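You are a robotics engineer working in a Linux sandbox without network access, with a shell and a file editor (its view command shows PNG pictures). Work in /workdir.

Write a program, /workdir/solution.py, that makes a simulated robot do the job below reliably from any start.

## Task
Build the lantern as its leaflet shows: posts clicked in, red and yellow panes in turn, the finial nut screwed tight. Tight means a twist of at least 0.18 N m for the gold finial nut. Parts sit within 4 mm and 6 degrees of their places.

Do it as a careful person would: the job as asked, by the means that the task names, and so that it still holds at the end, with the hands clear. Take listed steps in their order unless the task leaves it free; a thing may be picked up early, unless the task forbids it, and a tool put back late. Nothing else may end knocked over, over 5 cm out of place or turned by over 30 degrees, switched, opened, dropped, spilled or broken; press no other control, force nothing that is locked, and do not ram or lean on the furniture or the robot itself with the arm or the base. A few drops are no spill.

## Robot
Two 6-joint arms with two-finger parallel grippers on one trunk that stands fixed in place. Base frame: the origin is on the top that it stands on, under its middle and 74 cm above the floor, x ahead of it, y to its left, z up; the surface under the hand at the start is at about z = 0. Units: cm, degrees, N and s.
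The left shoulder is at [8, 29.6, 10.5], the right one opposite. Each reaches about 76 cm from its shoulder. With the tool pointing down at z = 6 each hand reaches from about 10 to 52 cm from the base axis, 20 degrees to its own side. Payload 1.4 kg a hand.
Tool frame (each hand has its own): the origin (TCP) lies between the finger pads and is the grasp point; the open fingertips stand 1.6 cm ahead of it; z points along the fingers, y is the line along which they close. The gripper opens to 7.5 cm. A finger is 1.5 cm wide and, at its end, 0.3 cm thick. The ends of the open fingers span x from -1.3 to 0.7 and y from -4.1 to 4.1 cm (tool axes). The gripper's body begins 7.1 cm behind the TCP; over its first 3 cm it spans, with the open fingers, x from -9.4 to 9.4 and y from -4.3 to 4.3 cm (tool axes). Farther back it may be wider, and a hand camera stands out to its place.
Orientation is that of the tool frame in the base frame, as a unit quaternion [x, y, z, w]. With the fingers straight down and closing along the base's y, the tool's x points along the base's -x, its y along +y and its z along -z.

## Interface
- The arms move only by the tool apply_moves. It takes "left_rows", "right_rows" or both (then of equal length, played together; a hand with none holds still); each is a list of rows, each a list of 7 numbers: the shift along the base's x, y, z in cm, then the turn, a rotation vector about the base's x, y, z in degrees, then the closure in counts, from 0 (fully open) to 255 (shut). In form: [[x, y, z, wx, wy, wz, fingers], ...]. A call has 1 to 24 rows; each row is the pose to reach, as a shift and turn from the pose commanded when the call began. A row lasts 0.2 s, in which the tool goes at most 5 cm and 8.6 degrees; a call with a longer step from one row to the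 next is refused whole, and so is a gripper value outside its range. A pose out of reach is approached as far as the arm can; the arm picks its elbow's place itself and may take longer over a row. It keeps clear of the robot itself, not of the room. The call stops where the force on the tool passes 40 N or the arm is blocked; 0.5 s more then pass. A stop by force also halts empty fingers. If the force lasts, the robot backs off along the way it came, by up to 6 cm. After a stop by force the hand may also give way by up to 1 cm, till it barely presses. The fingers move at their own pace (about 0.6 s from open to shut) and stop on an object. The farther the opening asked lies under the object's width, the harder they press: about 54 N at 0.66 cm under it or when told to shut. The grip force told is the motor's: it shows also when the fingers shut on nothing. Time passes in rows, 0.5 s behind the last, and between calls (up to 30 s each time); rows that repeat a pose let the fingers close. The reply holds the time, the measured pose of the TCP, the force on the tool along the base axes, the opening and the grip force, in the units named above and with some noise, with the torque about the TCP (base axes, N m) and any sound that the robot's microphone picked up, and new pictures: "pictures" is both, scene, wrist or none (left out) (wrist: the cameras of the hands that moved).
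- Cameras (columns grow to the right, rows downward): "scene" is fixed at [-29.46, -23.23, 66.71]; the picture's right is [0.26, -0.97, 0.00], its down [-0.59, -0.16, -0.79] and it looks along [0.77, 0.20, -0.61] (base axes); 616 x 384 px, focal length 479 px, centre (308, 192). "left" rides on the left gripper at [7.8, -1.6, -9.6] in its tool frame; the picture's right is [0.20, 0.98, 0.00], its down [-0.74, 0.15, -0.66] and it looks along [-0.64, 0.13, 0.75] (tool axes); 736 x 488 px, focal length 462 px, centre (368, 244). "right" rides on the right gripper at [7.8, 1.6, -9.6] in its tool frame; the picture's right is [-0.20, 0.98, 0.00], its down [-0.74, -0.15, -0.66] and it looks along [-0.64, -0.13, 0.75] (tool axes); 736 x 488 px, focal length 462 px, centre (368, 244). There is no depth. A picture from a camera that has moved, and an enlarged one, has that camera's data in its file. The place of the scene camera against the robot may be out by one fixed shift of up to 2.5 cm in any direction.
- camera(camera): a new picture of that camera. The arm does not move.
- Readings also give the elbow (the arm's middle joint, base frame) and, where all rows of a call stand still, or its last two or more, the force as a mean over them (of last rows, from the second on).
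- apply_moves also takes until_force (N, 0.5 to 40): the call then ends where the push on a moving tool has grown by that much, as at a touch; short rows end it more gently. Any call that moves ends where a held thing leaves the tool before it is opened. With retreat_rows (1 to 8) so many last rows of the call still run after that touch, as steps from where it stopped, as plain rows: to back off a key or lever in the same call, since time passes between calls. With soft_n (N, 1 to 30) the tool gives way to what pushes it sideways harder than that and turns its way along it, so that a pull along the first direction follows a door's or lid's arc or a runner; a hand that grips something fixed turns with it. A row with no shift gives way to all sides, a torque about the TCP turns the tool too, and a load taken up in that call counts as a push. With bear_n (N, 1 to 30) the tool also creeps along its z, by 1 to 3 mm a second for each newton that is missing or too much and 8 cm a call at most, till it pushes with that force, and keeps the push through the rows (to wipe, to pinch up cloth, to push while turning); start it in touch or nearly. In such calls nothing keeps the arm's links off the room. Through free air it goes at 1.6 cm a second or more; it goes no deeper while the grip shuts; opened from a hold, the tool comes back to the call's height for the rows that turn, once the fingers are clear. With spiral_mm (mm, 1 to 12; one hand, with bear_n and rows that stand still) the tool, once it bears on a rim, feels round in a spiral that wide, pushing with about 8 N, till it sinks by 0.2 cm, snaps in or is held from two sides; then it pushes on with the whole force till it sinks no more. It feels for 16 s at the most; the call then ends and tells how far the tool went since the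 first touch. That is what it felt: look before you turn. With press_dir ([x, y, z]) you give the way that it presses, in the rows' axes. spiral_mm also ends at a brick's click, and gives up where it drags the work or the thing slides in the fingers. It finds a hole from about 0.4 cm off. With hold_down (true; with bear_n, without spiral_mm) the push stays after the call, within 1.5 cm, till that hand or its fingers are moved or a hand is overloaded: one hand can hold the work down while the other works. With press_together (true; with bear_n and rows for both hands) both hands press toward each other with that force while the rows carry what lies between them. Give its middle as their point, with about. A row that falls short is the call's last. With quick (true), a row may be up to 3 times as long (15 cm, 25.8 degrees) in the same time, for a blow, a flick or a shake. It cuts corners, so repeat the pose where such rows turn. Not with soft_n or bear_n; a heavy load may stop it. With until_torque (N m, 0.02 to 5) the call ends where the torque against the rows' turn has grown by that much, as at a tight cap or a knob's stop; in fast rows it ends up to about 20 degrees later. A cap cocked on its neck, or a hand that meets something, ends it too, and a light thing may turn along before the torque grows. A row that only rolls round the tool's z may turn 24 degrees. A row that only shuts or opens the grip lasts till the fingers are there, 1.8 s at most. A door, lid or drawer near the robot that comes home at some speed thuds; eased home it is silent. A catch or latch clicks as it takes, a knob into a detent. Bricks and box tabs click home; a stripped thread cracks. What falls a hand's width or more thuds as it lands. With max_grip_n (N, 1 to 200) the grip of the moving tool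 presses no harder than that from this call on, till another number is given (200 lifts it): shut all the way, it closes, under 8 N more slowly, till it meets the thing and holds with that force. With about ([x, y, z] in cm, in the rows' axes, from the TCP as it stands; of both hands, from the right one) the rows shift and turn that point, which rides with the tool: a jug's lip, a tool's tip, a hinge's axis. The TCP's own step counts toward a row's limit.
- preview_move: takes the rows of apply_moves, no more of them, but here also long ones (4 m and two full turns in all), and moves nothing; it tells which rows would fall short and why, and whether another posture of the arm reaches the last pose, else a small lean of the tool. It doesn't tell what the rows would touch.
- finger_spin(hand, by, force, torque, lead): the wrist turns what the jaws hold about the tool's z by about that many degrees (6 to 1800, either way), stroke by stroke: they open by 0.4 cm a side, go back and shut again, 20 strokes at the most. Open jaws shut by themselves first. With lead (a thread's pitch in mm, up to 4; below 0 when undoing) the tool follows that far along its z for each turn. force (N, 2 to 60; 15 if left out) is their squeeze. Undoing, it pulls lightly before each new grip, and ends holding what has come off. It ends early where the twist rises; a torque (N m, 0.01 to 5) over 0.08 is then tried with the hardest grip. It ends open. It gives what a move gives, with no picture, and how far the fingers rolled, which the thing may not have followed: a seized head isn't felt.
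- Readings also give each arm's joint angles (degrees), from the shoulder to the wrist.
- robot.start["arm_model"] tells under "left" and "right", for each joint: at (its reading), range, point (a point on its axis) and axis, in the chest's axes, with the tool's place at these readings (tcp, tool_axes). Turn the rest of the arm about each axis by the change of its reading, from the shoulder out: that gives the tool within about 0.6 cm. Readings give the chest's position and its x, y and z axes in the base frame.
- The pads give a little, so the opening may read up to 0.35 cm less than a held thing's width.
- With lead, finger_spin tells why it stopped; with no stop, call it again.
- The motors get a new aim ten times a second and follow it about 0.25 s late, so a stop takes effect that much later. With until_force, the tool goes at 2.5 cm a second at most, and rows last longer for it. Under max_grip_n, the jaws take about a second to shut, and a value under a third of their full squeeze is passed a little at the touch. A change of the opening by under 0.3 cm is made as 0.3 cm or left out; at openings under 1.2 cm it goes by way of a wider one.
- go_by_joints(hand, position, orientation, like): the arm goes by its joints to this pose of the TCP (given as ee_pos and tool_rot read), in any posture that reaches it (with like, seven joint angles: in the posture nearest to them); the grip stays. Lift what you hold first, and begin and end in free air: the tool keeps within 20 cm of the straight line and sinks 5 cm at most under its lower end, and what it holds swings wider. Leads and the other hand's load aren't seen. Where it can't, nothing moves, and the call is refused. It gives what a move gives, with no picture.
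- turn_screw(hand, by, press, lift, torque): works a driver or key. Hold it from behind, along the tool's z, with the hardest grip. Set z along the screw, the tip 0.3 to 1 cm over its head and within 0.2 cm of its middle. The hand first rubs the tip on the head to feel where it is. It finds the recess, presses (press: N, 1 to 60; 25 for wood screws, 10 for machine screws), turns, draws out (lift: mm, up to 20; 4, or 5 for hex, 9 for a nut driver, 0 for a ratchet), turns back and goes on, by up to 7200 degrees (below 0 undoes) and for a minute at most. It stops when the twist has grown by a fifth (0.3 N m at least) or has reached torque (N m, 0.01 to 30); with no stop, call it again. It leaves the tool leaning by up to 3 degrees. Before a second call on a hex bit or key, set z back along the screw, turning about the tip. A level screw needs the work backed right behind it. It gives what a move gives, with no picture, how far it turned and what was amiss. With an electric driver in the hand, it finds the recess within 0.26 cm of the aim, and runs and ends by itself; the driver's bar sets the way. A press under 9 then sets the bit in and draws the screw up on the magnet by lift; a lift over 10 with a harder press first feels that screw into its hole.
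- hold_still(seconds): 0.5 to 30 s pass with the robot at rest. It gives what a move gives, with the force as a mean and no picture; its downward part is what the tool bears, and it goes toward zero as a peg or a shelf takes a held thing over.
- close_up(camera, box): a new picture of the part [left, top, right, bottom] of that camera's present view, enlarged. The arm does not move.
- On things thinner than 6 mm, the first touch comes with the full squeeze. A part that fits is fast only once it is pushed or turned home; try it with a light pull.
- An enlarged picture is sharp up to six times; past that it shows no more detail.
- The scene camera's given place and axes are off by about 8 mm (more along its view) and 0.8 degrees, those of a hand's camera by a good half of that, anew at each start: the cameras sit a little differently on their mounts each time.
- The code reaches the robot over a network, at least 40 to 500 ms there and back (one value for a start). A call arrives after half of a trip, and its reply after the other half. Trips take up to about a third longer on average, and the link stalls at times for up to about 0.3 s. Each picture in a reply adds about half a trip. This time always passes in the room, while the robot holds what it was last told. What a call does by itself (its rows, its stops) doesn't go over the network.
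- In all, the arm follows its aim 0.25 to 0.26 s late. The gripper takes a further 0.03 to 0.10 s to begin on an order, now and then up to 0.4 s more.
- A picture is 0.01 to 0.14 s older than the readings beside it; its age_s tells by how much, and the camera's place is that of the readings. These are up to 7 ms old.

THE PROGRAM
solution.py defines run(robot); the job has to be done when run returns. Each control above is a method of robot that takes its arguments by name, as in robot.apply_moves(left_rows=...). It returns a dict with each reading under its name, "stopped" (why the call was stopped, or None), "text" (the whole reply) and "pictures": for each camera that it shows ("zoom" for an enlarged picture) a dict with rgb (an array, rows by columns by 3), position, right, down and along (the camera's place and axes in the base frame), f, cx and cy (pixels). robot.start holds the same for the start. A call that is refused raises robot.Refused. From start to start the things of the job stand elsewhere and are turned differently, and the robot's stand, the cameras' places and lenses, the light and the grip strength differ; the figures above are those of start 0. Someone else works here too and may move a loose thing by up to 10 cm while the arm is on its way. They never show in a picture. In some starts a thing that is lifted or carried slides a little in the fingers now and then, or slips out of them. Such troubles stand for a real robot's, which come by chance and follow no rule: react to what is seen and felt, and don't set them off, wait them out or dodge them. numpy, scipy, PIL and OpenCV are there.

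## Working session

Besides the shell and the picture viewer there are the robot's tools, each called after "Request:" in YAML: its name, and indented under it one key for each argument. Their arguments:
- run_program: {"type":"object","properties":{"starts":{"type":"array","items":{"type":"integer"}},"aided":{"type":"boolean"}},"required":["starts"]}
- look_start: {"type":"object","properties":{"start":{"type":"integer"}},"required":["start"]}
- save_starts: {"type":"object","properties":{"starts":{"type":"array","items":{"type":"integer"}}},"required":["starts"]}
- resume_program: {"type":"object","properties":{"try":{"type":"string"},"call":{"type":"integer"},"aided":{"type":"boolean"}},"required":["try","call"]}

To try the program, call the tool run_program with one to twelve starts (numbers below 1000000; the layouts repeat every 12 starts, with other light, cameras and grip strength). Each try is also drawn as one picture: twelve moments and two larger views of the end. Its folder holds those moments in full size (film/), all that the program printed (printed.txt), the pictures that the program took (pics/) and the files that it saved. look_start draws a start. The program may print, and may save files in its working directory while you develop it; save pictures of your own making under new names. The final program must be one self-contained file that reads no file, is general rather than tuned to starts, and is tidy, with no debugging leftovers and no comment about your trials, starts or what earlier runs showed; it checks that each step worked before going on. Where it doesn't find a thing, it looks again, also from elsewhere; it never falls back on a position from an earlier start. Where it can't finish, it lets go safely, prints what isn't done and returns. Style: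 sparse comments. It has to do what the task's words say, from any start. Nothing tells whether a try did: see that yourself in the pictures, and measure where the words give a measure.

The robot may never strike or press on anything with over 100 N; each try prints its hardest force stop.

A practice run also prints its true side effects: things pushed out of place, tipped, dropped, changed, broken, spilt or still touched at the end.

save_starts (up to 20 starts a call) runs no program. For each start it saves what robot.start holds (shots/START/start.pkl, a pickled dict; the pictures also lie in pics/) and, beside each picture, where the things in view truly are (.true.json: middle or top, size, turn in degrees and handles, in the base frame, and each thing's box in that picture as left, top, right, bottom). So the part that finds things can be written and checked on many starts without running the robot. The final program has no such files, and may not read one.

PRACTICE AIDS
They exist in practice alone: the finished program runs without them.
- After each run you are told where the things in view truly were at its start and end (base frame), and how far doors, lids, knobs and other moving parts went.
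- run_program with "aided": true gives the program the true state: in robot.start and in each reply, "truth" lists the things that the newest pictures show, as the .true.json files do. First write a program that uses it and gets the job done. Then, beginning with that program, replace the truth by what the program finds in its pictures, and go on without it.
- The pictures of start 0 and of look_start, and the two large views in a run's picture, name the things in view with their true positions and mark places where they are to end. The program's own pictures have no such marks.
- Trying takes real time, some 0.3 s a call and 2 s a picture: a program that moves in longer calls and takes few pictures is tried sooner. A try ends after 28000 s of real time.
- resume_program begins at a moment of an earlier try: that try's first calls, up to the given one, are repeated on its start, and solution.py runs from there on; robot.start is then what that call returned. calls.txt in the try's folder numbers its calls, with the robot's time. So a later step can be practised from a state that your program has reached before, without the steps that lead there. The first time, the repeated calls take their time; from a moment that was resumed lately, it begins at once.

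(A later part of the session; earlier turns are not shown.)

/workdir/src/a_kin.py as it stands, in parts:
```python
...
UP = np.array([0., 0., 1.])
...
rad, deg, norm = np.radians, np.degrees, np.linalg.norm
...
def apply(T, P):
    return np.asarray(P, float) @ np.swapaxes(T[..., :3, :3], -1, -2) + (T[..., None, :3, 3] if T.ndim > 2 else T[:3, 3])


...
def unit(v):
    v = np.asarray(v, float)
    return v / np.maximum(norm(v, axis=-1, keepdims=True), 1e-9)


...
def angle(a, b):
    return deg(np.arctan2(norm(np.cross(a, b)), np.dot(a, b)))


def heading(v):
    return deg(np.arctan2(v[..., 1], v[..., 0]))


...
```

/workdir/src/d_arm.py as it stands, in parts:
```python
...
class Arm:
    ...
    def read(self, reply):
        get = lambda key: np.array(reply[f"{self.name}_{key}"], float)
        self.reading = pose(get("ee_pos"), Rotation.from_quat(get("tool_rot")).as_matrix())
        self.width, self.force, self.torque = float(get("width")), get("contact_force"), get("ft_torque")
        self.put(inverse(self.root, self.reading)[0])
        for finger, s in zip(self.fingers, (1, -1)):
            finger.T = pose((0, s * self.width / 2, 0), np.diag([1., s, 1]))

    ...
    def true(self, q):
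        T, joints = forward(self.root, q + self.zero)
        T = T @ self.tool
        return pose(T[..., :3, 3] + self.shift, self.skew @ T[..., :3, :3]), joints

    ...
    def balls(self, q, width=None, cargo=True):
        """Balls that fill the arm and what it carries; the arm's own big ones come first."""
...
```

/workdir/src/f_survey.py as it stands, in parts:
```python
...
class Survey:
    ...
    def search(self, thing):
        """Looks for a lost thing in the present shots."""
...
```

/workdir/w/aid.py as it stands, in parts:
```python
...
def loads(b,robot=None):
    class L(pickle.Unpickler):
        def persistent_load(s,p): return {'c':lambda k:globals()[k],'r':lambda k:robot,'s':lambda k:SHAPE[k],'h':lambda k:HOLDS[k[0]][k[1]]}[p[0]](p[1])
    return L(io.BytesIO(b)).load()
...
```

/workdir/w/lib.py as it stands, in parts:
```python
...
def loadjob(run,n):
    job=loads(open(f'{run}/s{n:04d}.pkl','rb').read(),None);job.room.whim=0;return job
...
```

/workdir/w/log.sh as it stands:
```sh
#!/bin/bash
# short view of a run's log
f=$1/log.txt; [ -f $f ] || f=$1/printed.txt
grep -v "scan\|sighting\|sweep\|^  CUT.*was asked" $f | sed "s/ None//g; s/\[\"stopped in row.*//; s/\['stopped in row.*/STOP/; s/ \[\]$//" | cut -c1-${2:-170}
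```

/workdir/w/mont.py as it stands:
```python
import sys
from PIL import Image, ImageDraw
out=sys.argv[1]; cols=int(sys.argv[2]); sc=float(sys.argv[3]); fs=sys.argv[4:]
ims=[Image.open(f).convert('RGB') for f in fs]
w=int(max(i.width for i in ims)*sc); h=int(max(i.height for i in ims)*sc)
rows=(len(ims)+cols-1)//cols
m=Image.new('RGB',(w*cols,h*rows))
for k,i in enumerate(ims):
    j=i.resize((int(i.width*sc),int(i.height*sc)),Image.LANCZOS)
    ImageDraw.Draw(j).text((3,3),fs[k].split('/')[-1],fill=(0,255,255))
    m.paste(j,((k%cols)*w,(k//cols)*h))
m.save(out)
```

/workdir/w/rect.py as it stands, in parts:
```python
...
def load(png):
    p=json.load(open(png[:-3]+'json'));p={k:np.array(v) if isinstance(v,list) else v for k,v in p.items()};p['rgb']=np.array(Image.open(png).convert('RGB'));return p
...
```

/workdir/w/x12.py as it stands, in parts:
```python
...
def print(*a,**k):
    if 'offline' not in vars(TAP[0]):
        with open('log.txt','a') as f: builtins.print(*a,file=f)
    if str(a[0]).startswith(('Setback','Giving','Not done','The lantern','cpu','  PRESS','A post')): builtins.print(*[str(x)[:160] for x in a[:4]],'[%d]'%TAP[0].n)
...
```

```bash
cd /workdir; for s in 133 140; do echo == $s; w/log.sh runs/034_start$s 200 | grep "CARRY\|DETOUR\|in hand\|Setback\|CUT"; done; echo == 141;  w/log.sh runs/034_start141 330 | sed -n '/DETOUR\|CARRY/,$p' | grep -v review | head -64
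```

```text
== 133
DETOUR left
CARRY 0 right 10.0 [14.  4.  0.]
  in hand carried [ 0.38 -0.    2.13] [ 0.21 -0.03  2.15] 0.2 w 2.52 z 20.1
CARRY 1 right 10.0 [32.  4.  0.]
  in hand lifted [ 0.42 -0.    2.02] [ 0.33 -0.03  2.02] 0.6 w 2.52 z 4.8
  in hand carried [ 0.42 -0.    2.02] [ 0.3  -0.03  2.04] 0.2 w 2.52 z 20.4
CARRY 2 right 10.0 [14.  4.  0.]
  in hand carried [0.45 0.   2.16] [ 0.44 -0.03  2.1 ] 0.5 w 2.52 z 20.1
CARRY 3 right 10.0 [32.  4.  0.]
  in hand lifted [ 0.38 -0.    2.17] [ 0.33 -0.03  2.15] 0.7 w 2.52 z 4.9
  CUT right 128 q [54. 16. 81. 40.  2. -8.] tcp [33.32  9.56 19.42] cam [26.46 -0.47 20.56] elbow [11.31, -22.7, 35.91] F [ 0.8 -0.3 -0.3] ["right joints allow a turn about the tool's z of: [130.0, -1
Setback the nut slipped out of the fingers
DETOUR left
DETOUR left
Setback the nut is not seen where it was
DETOUR left
CARRY 3 right 10.0 [14.  4.  0.]
  in hand lifted [0.36 0.   2.07] [ 0.27 -0.03  2.06] 0.2 w 2.52 z 5.0
  in hand carried [0.36 0.   2.07] [ 0.3  -0.03  2.28] 0.8 w 2.52 z 20.1
CARRY 4 right 10.0 [32.  4.  0.]
  in hand carried [0.38 0.   2.11] [ 0.35 -0.03  2.11] 0.5 w 2.52 z 20.3
CARRY 5 right 10.0 [14.  4.  0.]
  in hand lifted [ 0.39 -0.    2.08] [ 0.35 -0.03  2.07] 0.3 w 2.52 z 5.0
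  in hand carried [ 0.39 -0.    2.08] [ 0.34 -0.04  2.11] 0.6 w 2.52 z 20.1
== 140
DETOUR left
DETOUR right
CARRY 0 left 10.0 [20.  8.  0.]
  in hand carried [ 0.4  -0.    2.04] [0.6  0.04 1.93] 1.7 w 2.5 z 19.9
CARRY 1 left 10.0 [28.  4.  0.]
  in hand lifted [0.27 0.   2.08] [0.37 0.03 1.88] 1.0 w 2.51 z 4.9
  in hand carried [0.27 0.   2.08] [0.35 0.04 1.91] 0.8 w 2.51 z 20.1
CARRY 2 left 10.0 [20.  8.  0.]
  in hand carried [ 0.53 -0.    2.06] [0.63 0.   2.22] 0.0 w 2.22 z 19.9
CARRY 3 left 10.0 [28.  4.  0.]
  in hand lifted [ 0.38 -0.    2.05] [0.52 0.03 1.8 ] 1.3 w 2.69 z 4.8
  in hand carried [ 0.38 -0.    2.05] [0.5  0.04 1.84] 1.3 w 2.69 z 20.0
CARRY 4 left 10.0 [20.  8.  0.]
  in hand carried [0.48 0.   2.15] [0.57 0.04 2.07] 0.8 w 2.69 z 19.9
CARRY 5 left 10.0 [28.  4.  0.]
  in hand lifted [ 0.39 -0.    2.19] [0.52 0.04 1.95] 1.4 w 2.69 z 4.9
  in hand carried [ 0.39 -0.    2.19] [0.5  0.04 2.  ] 1.2 w 2.69 z 20.2
== 141
DETOUR left
  [50] glance nut: 0.92:115 all 0.92:115 palm(1.4,0.4) nut(1.0,0.7)
  [52] fix nut: 0.95:126 all 0.95:126 palm(2.3,0.4) nut(1.6,0.2)
  [55] fix nut: 0.93:139 all 0.93:139 palm(0.4,0.0) nut(0.3,0.1)
  [58] closed left lag [-0.1  0.3  1. ] F [ 1.7 -1.3  2. ] tq [-0.02  0.04 -0.01] w 2.54
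  [62] lower -0.1 at [0.05 0.11 0.1 ] left lag [-0.9  1.3  6.4] F [-3.2  0.  11.1] tq [-0.01  0.25  0.02] w 2.54
DETOUR right
  [71] fix nut: 0.66:96 all 0.66:96 palm(4.2,0.1) nut(1.8,1.0)
  [74] fix nut: 0.66:99 all 0.66:99 palm(1.1,0.1) nut(1.0,0.2)
  CUT right 78 q [ 64.  14. 122.   6. -14.  46.] tcp [24.41  9.75  2.24] cam [12.71  5.17  4.74] elbow [9.7, -22.3, 36.1] F [-2.4 -2.3  4.2] ["right joints allow a turn about the tool's z of: [70.0, -170.0]", 'stopped in row 1 (right hand): the force on the tool passed its limit at 40 N (the readings are from after the stop); th
  [78] closed right lag [0. 0. 0.] F [-2.4 -2.3  4.2] tq [-0.12 -0.01 -0.03] w 4.0 STOP
Setback the fingers did not get the nut
DETOUR right
  [107] glance nut: 1.00:33 all 1.00:33 palm(5.9,0.3) nut(0.3,0.4)
  [109] fix nut: 0.70:99 all 0.70:99 palm(4.0,0.3) nut(0.6,0.8)
  [112] fix nut: 0.58:110 all 0.58:110 palm(0.8,0.1) nut(0.7,0.1)
  CUT right 116 q [ 66.  13. 125.  -0. -19.  47.] tcp [24.56  9.93  2.16] cam [12.54  5.79  3.61] elbow [9.31, -22.51, 36.19] F [-4.5 -4.9  6.2] ["right joints allow a turn about the tool's z of: [70.0, -170.0]", 'stopped in row 1 (right hand): the force on the tool passed its limit at 40 N (the readings are from after the stop)
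  [116] closed right lag [0. 0. 0.] F [-4.5 -4.9  6.2] tq [-0.1  -0.1  -0.11] w 4.15 STOP
Setback the fingers did not get the nut
DETOUR right
  [145] fix nut: 0.69:98 all 0.69:98 palm(4.0,0.3) nut(0.9,0.2)
  [148] fix nut: 0.58:106 all 0.58:106 palm(0.4,0.1) nut(0.4,0.3)
  CUT right 152 q [ 66.  14. 125.  -1. -19.  46.] tcp [24.58  9.99  2.05] cam [12.59  5.72  3.41] elbow [9.3, -22.49, 36.21] F [-2.3 -2.1  3. ] ["right joints allow a turn about the tool's z of: [70.0, -170.0]", 'stopped in row 1 (right hand): the force on the tool passed its limit at 40 N (the readings are from after the stop);
  [152] closed right lag [0. 0. 0.] F [-2.3 -2.1  3. ] tq [-0.07 -0.03 -0.08] w 3.38 STOP
Setback the fingers did not get the nut
DETOUR right
  [180] fix nut: 0.69:99 all 0.69:99 palm(4.3,0.3) nut(0.8,0.3)
  [183] fix nut: 0.63:107 all 0.63:107 palm(0.2,0.1) nut(0.1,0.1)
  CUT right 187 q [ 66.  13. 125.  -1. -18.  46.] tcp [24.39 10.02  2.2 ] cam [12.42  5.67  3.56] elbow [9.2, -22.6, 36.2] F [-2.9 -3.9  5.9] ["right joints allow a turn about the tool's z of: [70.0, -170.0]", 'stopped in row 1 (right hand): the force on the tool passed its limit at 40 N (the readings are from after the stop); t
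  [187] closed right lag [0. 0. 0.] F [-2.9 -3.9  5.9] tq [-0.18 -0.04 -0.12] w 4.53 STOP
Setback the fingers did not get the nut
DETOUR right
  [217] fix nut: 0.68:97 all 0.68:97 palm(4.5,0.4) nut(0.9,0.1)
  [220] fix nut: 0.59:107 all 0.59:107 palm(0.9,0.1) nut(0.8,0.0)
  [224] closed right lag [0.1 1.1 2.2] F [-1.  -0.2  4.7] tq [-0.14  0.01 -0.02] w 2.7
  [229] lower -0.1 at [ 0.14 -0.03  0.05] right lag [0.9 0.9 6. ] F [0.2 2.3 4.5] tq [ 0.    0.05 -0.01] w 2.7
CARRY 0 right 10.0 [36.  6.  0.]
  [234] fix nut: 0.95:90 all 0.95:90 palm(6.6,0.2) nut(4.2,0.9)
  [237] fix nut: 0.93:100 all 0.93:100 palm(1.0,0.0) nut(0.9,0.4)
  [241] closed right lag [-1.8  0.2  0.6] F [-1.8 -1.4  0.2] tq [0.   0.03 0.01] w 2.67
  [244] carried: 0.86:143 all 0.86:143 nut(0.7,0.4)
  in hand carried [ 0.37 -0.    2.08] [ 0.36 -0.04  2.02] 0.4 w 2.67 z 20.3
  [247] lower -0.1 at [-0.02 -0.03 -0.01] right lag [-0.6 -2.5  3.3] F [1.3 1.3 7. ] tq [-0.04  0.09  0.02] w 2.67
CARRY 1 right 10.0 [24. 10.  0.]
  [252] fix nut: 0.91:89 all 0.91:89 palm(1.6,0.5) nut(0.9,0.8)
  [255] fix nut: 0.91:99 all 0.91:99 palm(1.1,0.0) nut(0.5,0.7)
  [257] closed right lag [-1.  -0.1  3.4] F [-1.8 -4.3  0.9] tq [ 0.01 -0.02 -0.01] w 2.67
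  [259] lifted: 0.87:144 all 0.87:144 nut(1.0,0.2)
  in hand lifted [ 0.36 -0.    2.13] [ 0.41 -0.05  2.04] 0.2 w 2.67 z 4.7
  [261] carried: 0.89:145 all 0.89:145 nut(0.9,0.2)
  in hand carried [ 0.36 -0.    2.13] [ 0.4  -0.05  2.06] 0.2 w 2.67 z 20.3
  [264] lower -0.1 at [-0.01 -0.02 -0.13] right lag [-1.7 -1.7  1.8] F [-2.8 -4.6  2. ] tq [ 0.07 -0.03 -0.03] w 2.67
CARRY 2 right 10.0 [36.  6.  0.]
  [269] fix nut: 0.94:90 all 0.94:90 palm(0.8,0.4) nut(0.8,2.3)
  [272] fix nut: 0.90:100 all 0.90:100 palm(0.5,0.0) nut(0.4,0.0)
  [274] closed right lag [ 0.  -0.5  1.4] F [-0.8 -0.5 -0.4] tq [ 0.01 -0.03  0.  ] w 2.67
  [277] carried: 0.89:143 all 0.89:143 nut(0.5,0.3)
  in hand carried [ 0.37 -0.    1.96] [ 0.4  -0.04  1.96] 0.3 w 2.67 z 20.3
  [280] lower -0.1 at [-0.04 -0.08  0.06] right lag [-0.9 -3.8  3.2] F [-1.4 -3.7  5.9] tq [0.08 0.   0.02] w 2.67
CARRY 3 right 10.0 [24. 10.  0.]
  [285] fix nut: 0.91:89 all 0.91:89 palm(1.4,0.4) nut(1.0,1.2)
  [288] fix nut: 0.93:96 all 0.93:96 palm(1.1,0.1) nut(0.7,1.3)
  [292] closed right lag [-1.5 -0.6  1.3] F [-0.7 -0.1  0.3] tq [ 0.    0.01 -0.01] w 2.7
  [294] lifted: 0.90:146 all 0.90:146 nut(2.2,0.3)
```

```bash
cd /workdir; ls runs/034_start141/f00[5-7]*.jpg runs/034_start141/f0220*; python3 w/mont.py /tmp/m.png 3 0.75 runs/034_start141/f0055*.jpg runs/034_start141/f0071*.jpg runs/034_start141/f0074*.jpg runs/034_start141/f0112*.jpg runs/034_start141/f0148*.jpg runs/034_start141/f0220*.jpg; python3 - <<'E'
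exec(open('w/lib.py').read())
for n in (55,74,112,220):
    k=pickle.load(open(f'runs/034_start141/k{n:04d}.pkl','rb'))
    print(n,[(t['centre'],t['yaw'],t['tilt']) for t in k['truth'] if 'nut' in t['name']],[(apply(T,(0,0,1.85)).round(1),heading(T[:3,2]).round(),angle(T[:3,2],UP).round()) for kind,T,p in k['nodes'] if kind=='nut'])
E
```

```text
runs/034_start141/f0050_0_glance_nut.jpg
runs/034_start141/f0052_0_fix_nut.jpg
runs/034_start141/f0055_0_fix_nut.jpg
runs/034_start141/f0071_0_fix_nut.jpg
runs/034_start141/f0074_0_fix_nut.jpg
runs/034_start141/f0220_0_fix_nut.jpg
55 [([51.4, 4.1, 1.3], -100.0, 101)] [(array([51.9,  6. ,  1.1]), -99.0, 99.0)]
74 [([23.8, 9.1, 1.2], -83.0, 96)] [(array([24. , 10.1,  1.1]), -159.0, 99.0)]
112 [([23.8, 9.1, 1.2], -83.0, 96)] [(array([24.3, 10.3,  1.1]), -159.0, 99.0)]
220 [([23.8, 9.1, 1.2], -83.0, 96)] [(array([24.2, 10.3,  1.1]), -159.0, 99.0)]
```

View /tmp/m.png

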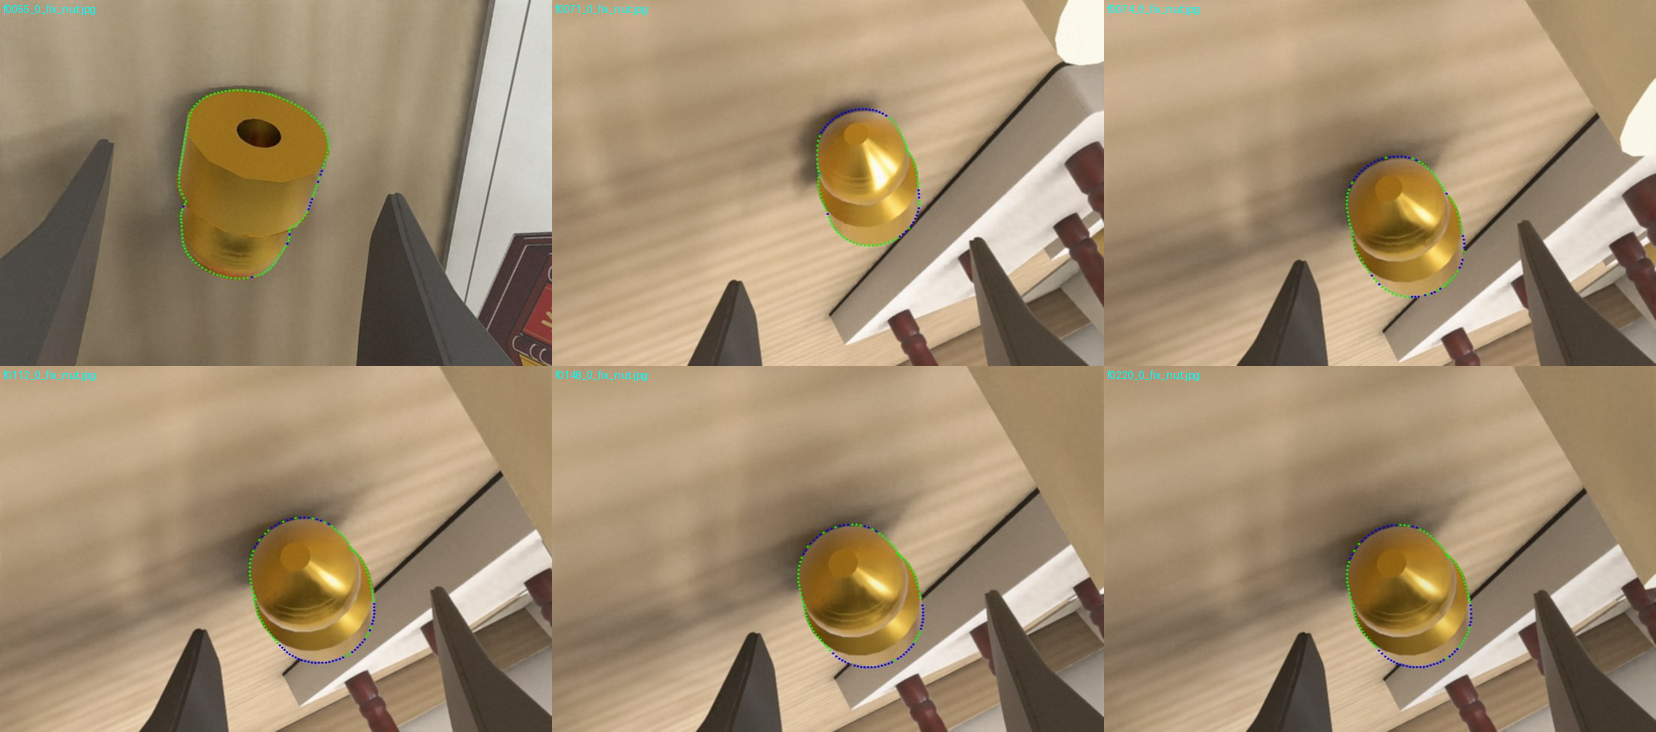

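```bash
cd /workdir; cat > w/t55.py <<'E'
exec(open('w/lib.py').read())
import re,os
job=loadjob('runs/033_start139',480)
def dist(a,q):
    P,r=a.balls(q[None]);T,J=a.true(q[None]);s,e=J[0][0],J[1][0];u=unit(e-s);X=P[0,11:]-s;t=np.clip(X@u,0,26.4);d=norm(X-t[:,None]*u,axis=1);return d[0].round(1),(d-r[11:])[1:].min().round(1)
print('stopped')
for f in glob.glob('runs/0[23]*/log.txt')+glob.glob('runs/0[23]*/printed.txt'):
    for l in open(f):
        m=re.search(r'CUT (\w+) \d+ q \[([^\]]*)\].*meet the robot',l)
        if m: q=rad(np.array(m[2].replace('.',' ').split(),float));print(f[5:17],m[1],deg(q),dist(getattr(job.room,m[1]),q))
rows=[]
for f in glob.glob('runs/03[13]*/s0*.pkl'):
    j=loads(open(f,'rb').read(),None)
    for a in j.room.arms: rows.append((dist(a,a.q),a.name,deg(a.q).round()))
for r in sorted(rows,key=lambda r:r[0])[:8]: print(*r)
for r in sorted(rows,key=lambda r:r[0][1])[:4]: print(*r)
E
python3 w/t55.py
```

```text
stopped
033_start139 left [ -4. -27. 134.  80. -60.  20.] (5.3, 4.9)
032_start130 right [-13.   1. 132.  81.  36. -10.] (5.5, 5.4)
027_start31/ left [-83.  47.  64.  43.  21. -40.] (33.2, 24.0)
027_start31/ right [ 89. -16. 142.  68. -22. -52.] (12.5, 5.4)
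025_start107 right [87. 40. 66. 70.  7. 89.] (33.4, 22.8)
025_start107 right [87. 40. 66. 70.  7. 89.] (33.4, 22.8)
025_start107 right [87. 40. 66. 70.  7. 89.] (33.4, 22.8)
(7.0, 8.0) right [-12. -22. 124.  79.  50. -21.]
(7.2, 8.4) right [ -4. -19. 124.  77.  56. -27.]
(7.7, 6.9) left [-11. -15. 135.  75. -55.   2.]
(7.8, 9.7) right [-18. -18. 122.  82.  21. -35.]
(7.9, 9.0) right [ 15. -24. 120.  82.  35. -15.]
(7.9, 9.5) right [ -8. -24. 120.  77.  40. -24.]
(8.1, 8.9) left [ -7. -16. 120.  82. -53.  17.]
(8.2, 9.4) right [ -3. -21. 116.  83.  30. -14.]
(17.2, 5.8) right [ 73. -21. 148.  61. -35. -75.]
(22.9, 6.9) right [ 20. -25. 151.  48.  34.  93.]
(7.7, 6.9) left [-11. -15. 135.  75. -55.   2.]
(26.0, 7.2) right [ 26. -31. 139.  65.  23. 106.]
```

```bash
cd /workdir; wc -l src/*.py
```

```text
   141 src/a_kin.py
    80 src/b_shapes.py
   304 src/c_vision.py
   423 src/d_arm.py
   116 src/e_find.py
   206 src/e_plan.py
   238 src/f_survey.py
   508 src/g_job.py
    11 src/h_run.py
  2027 total
```

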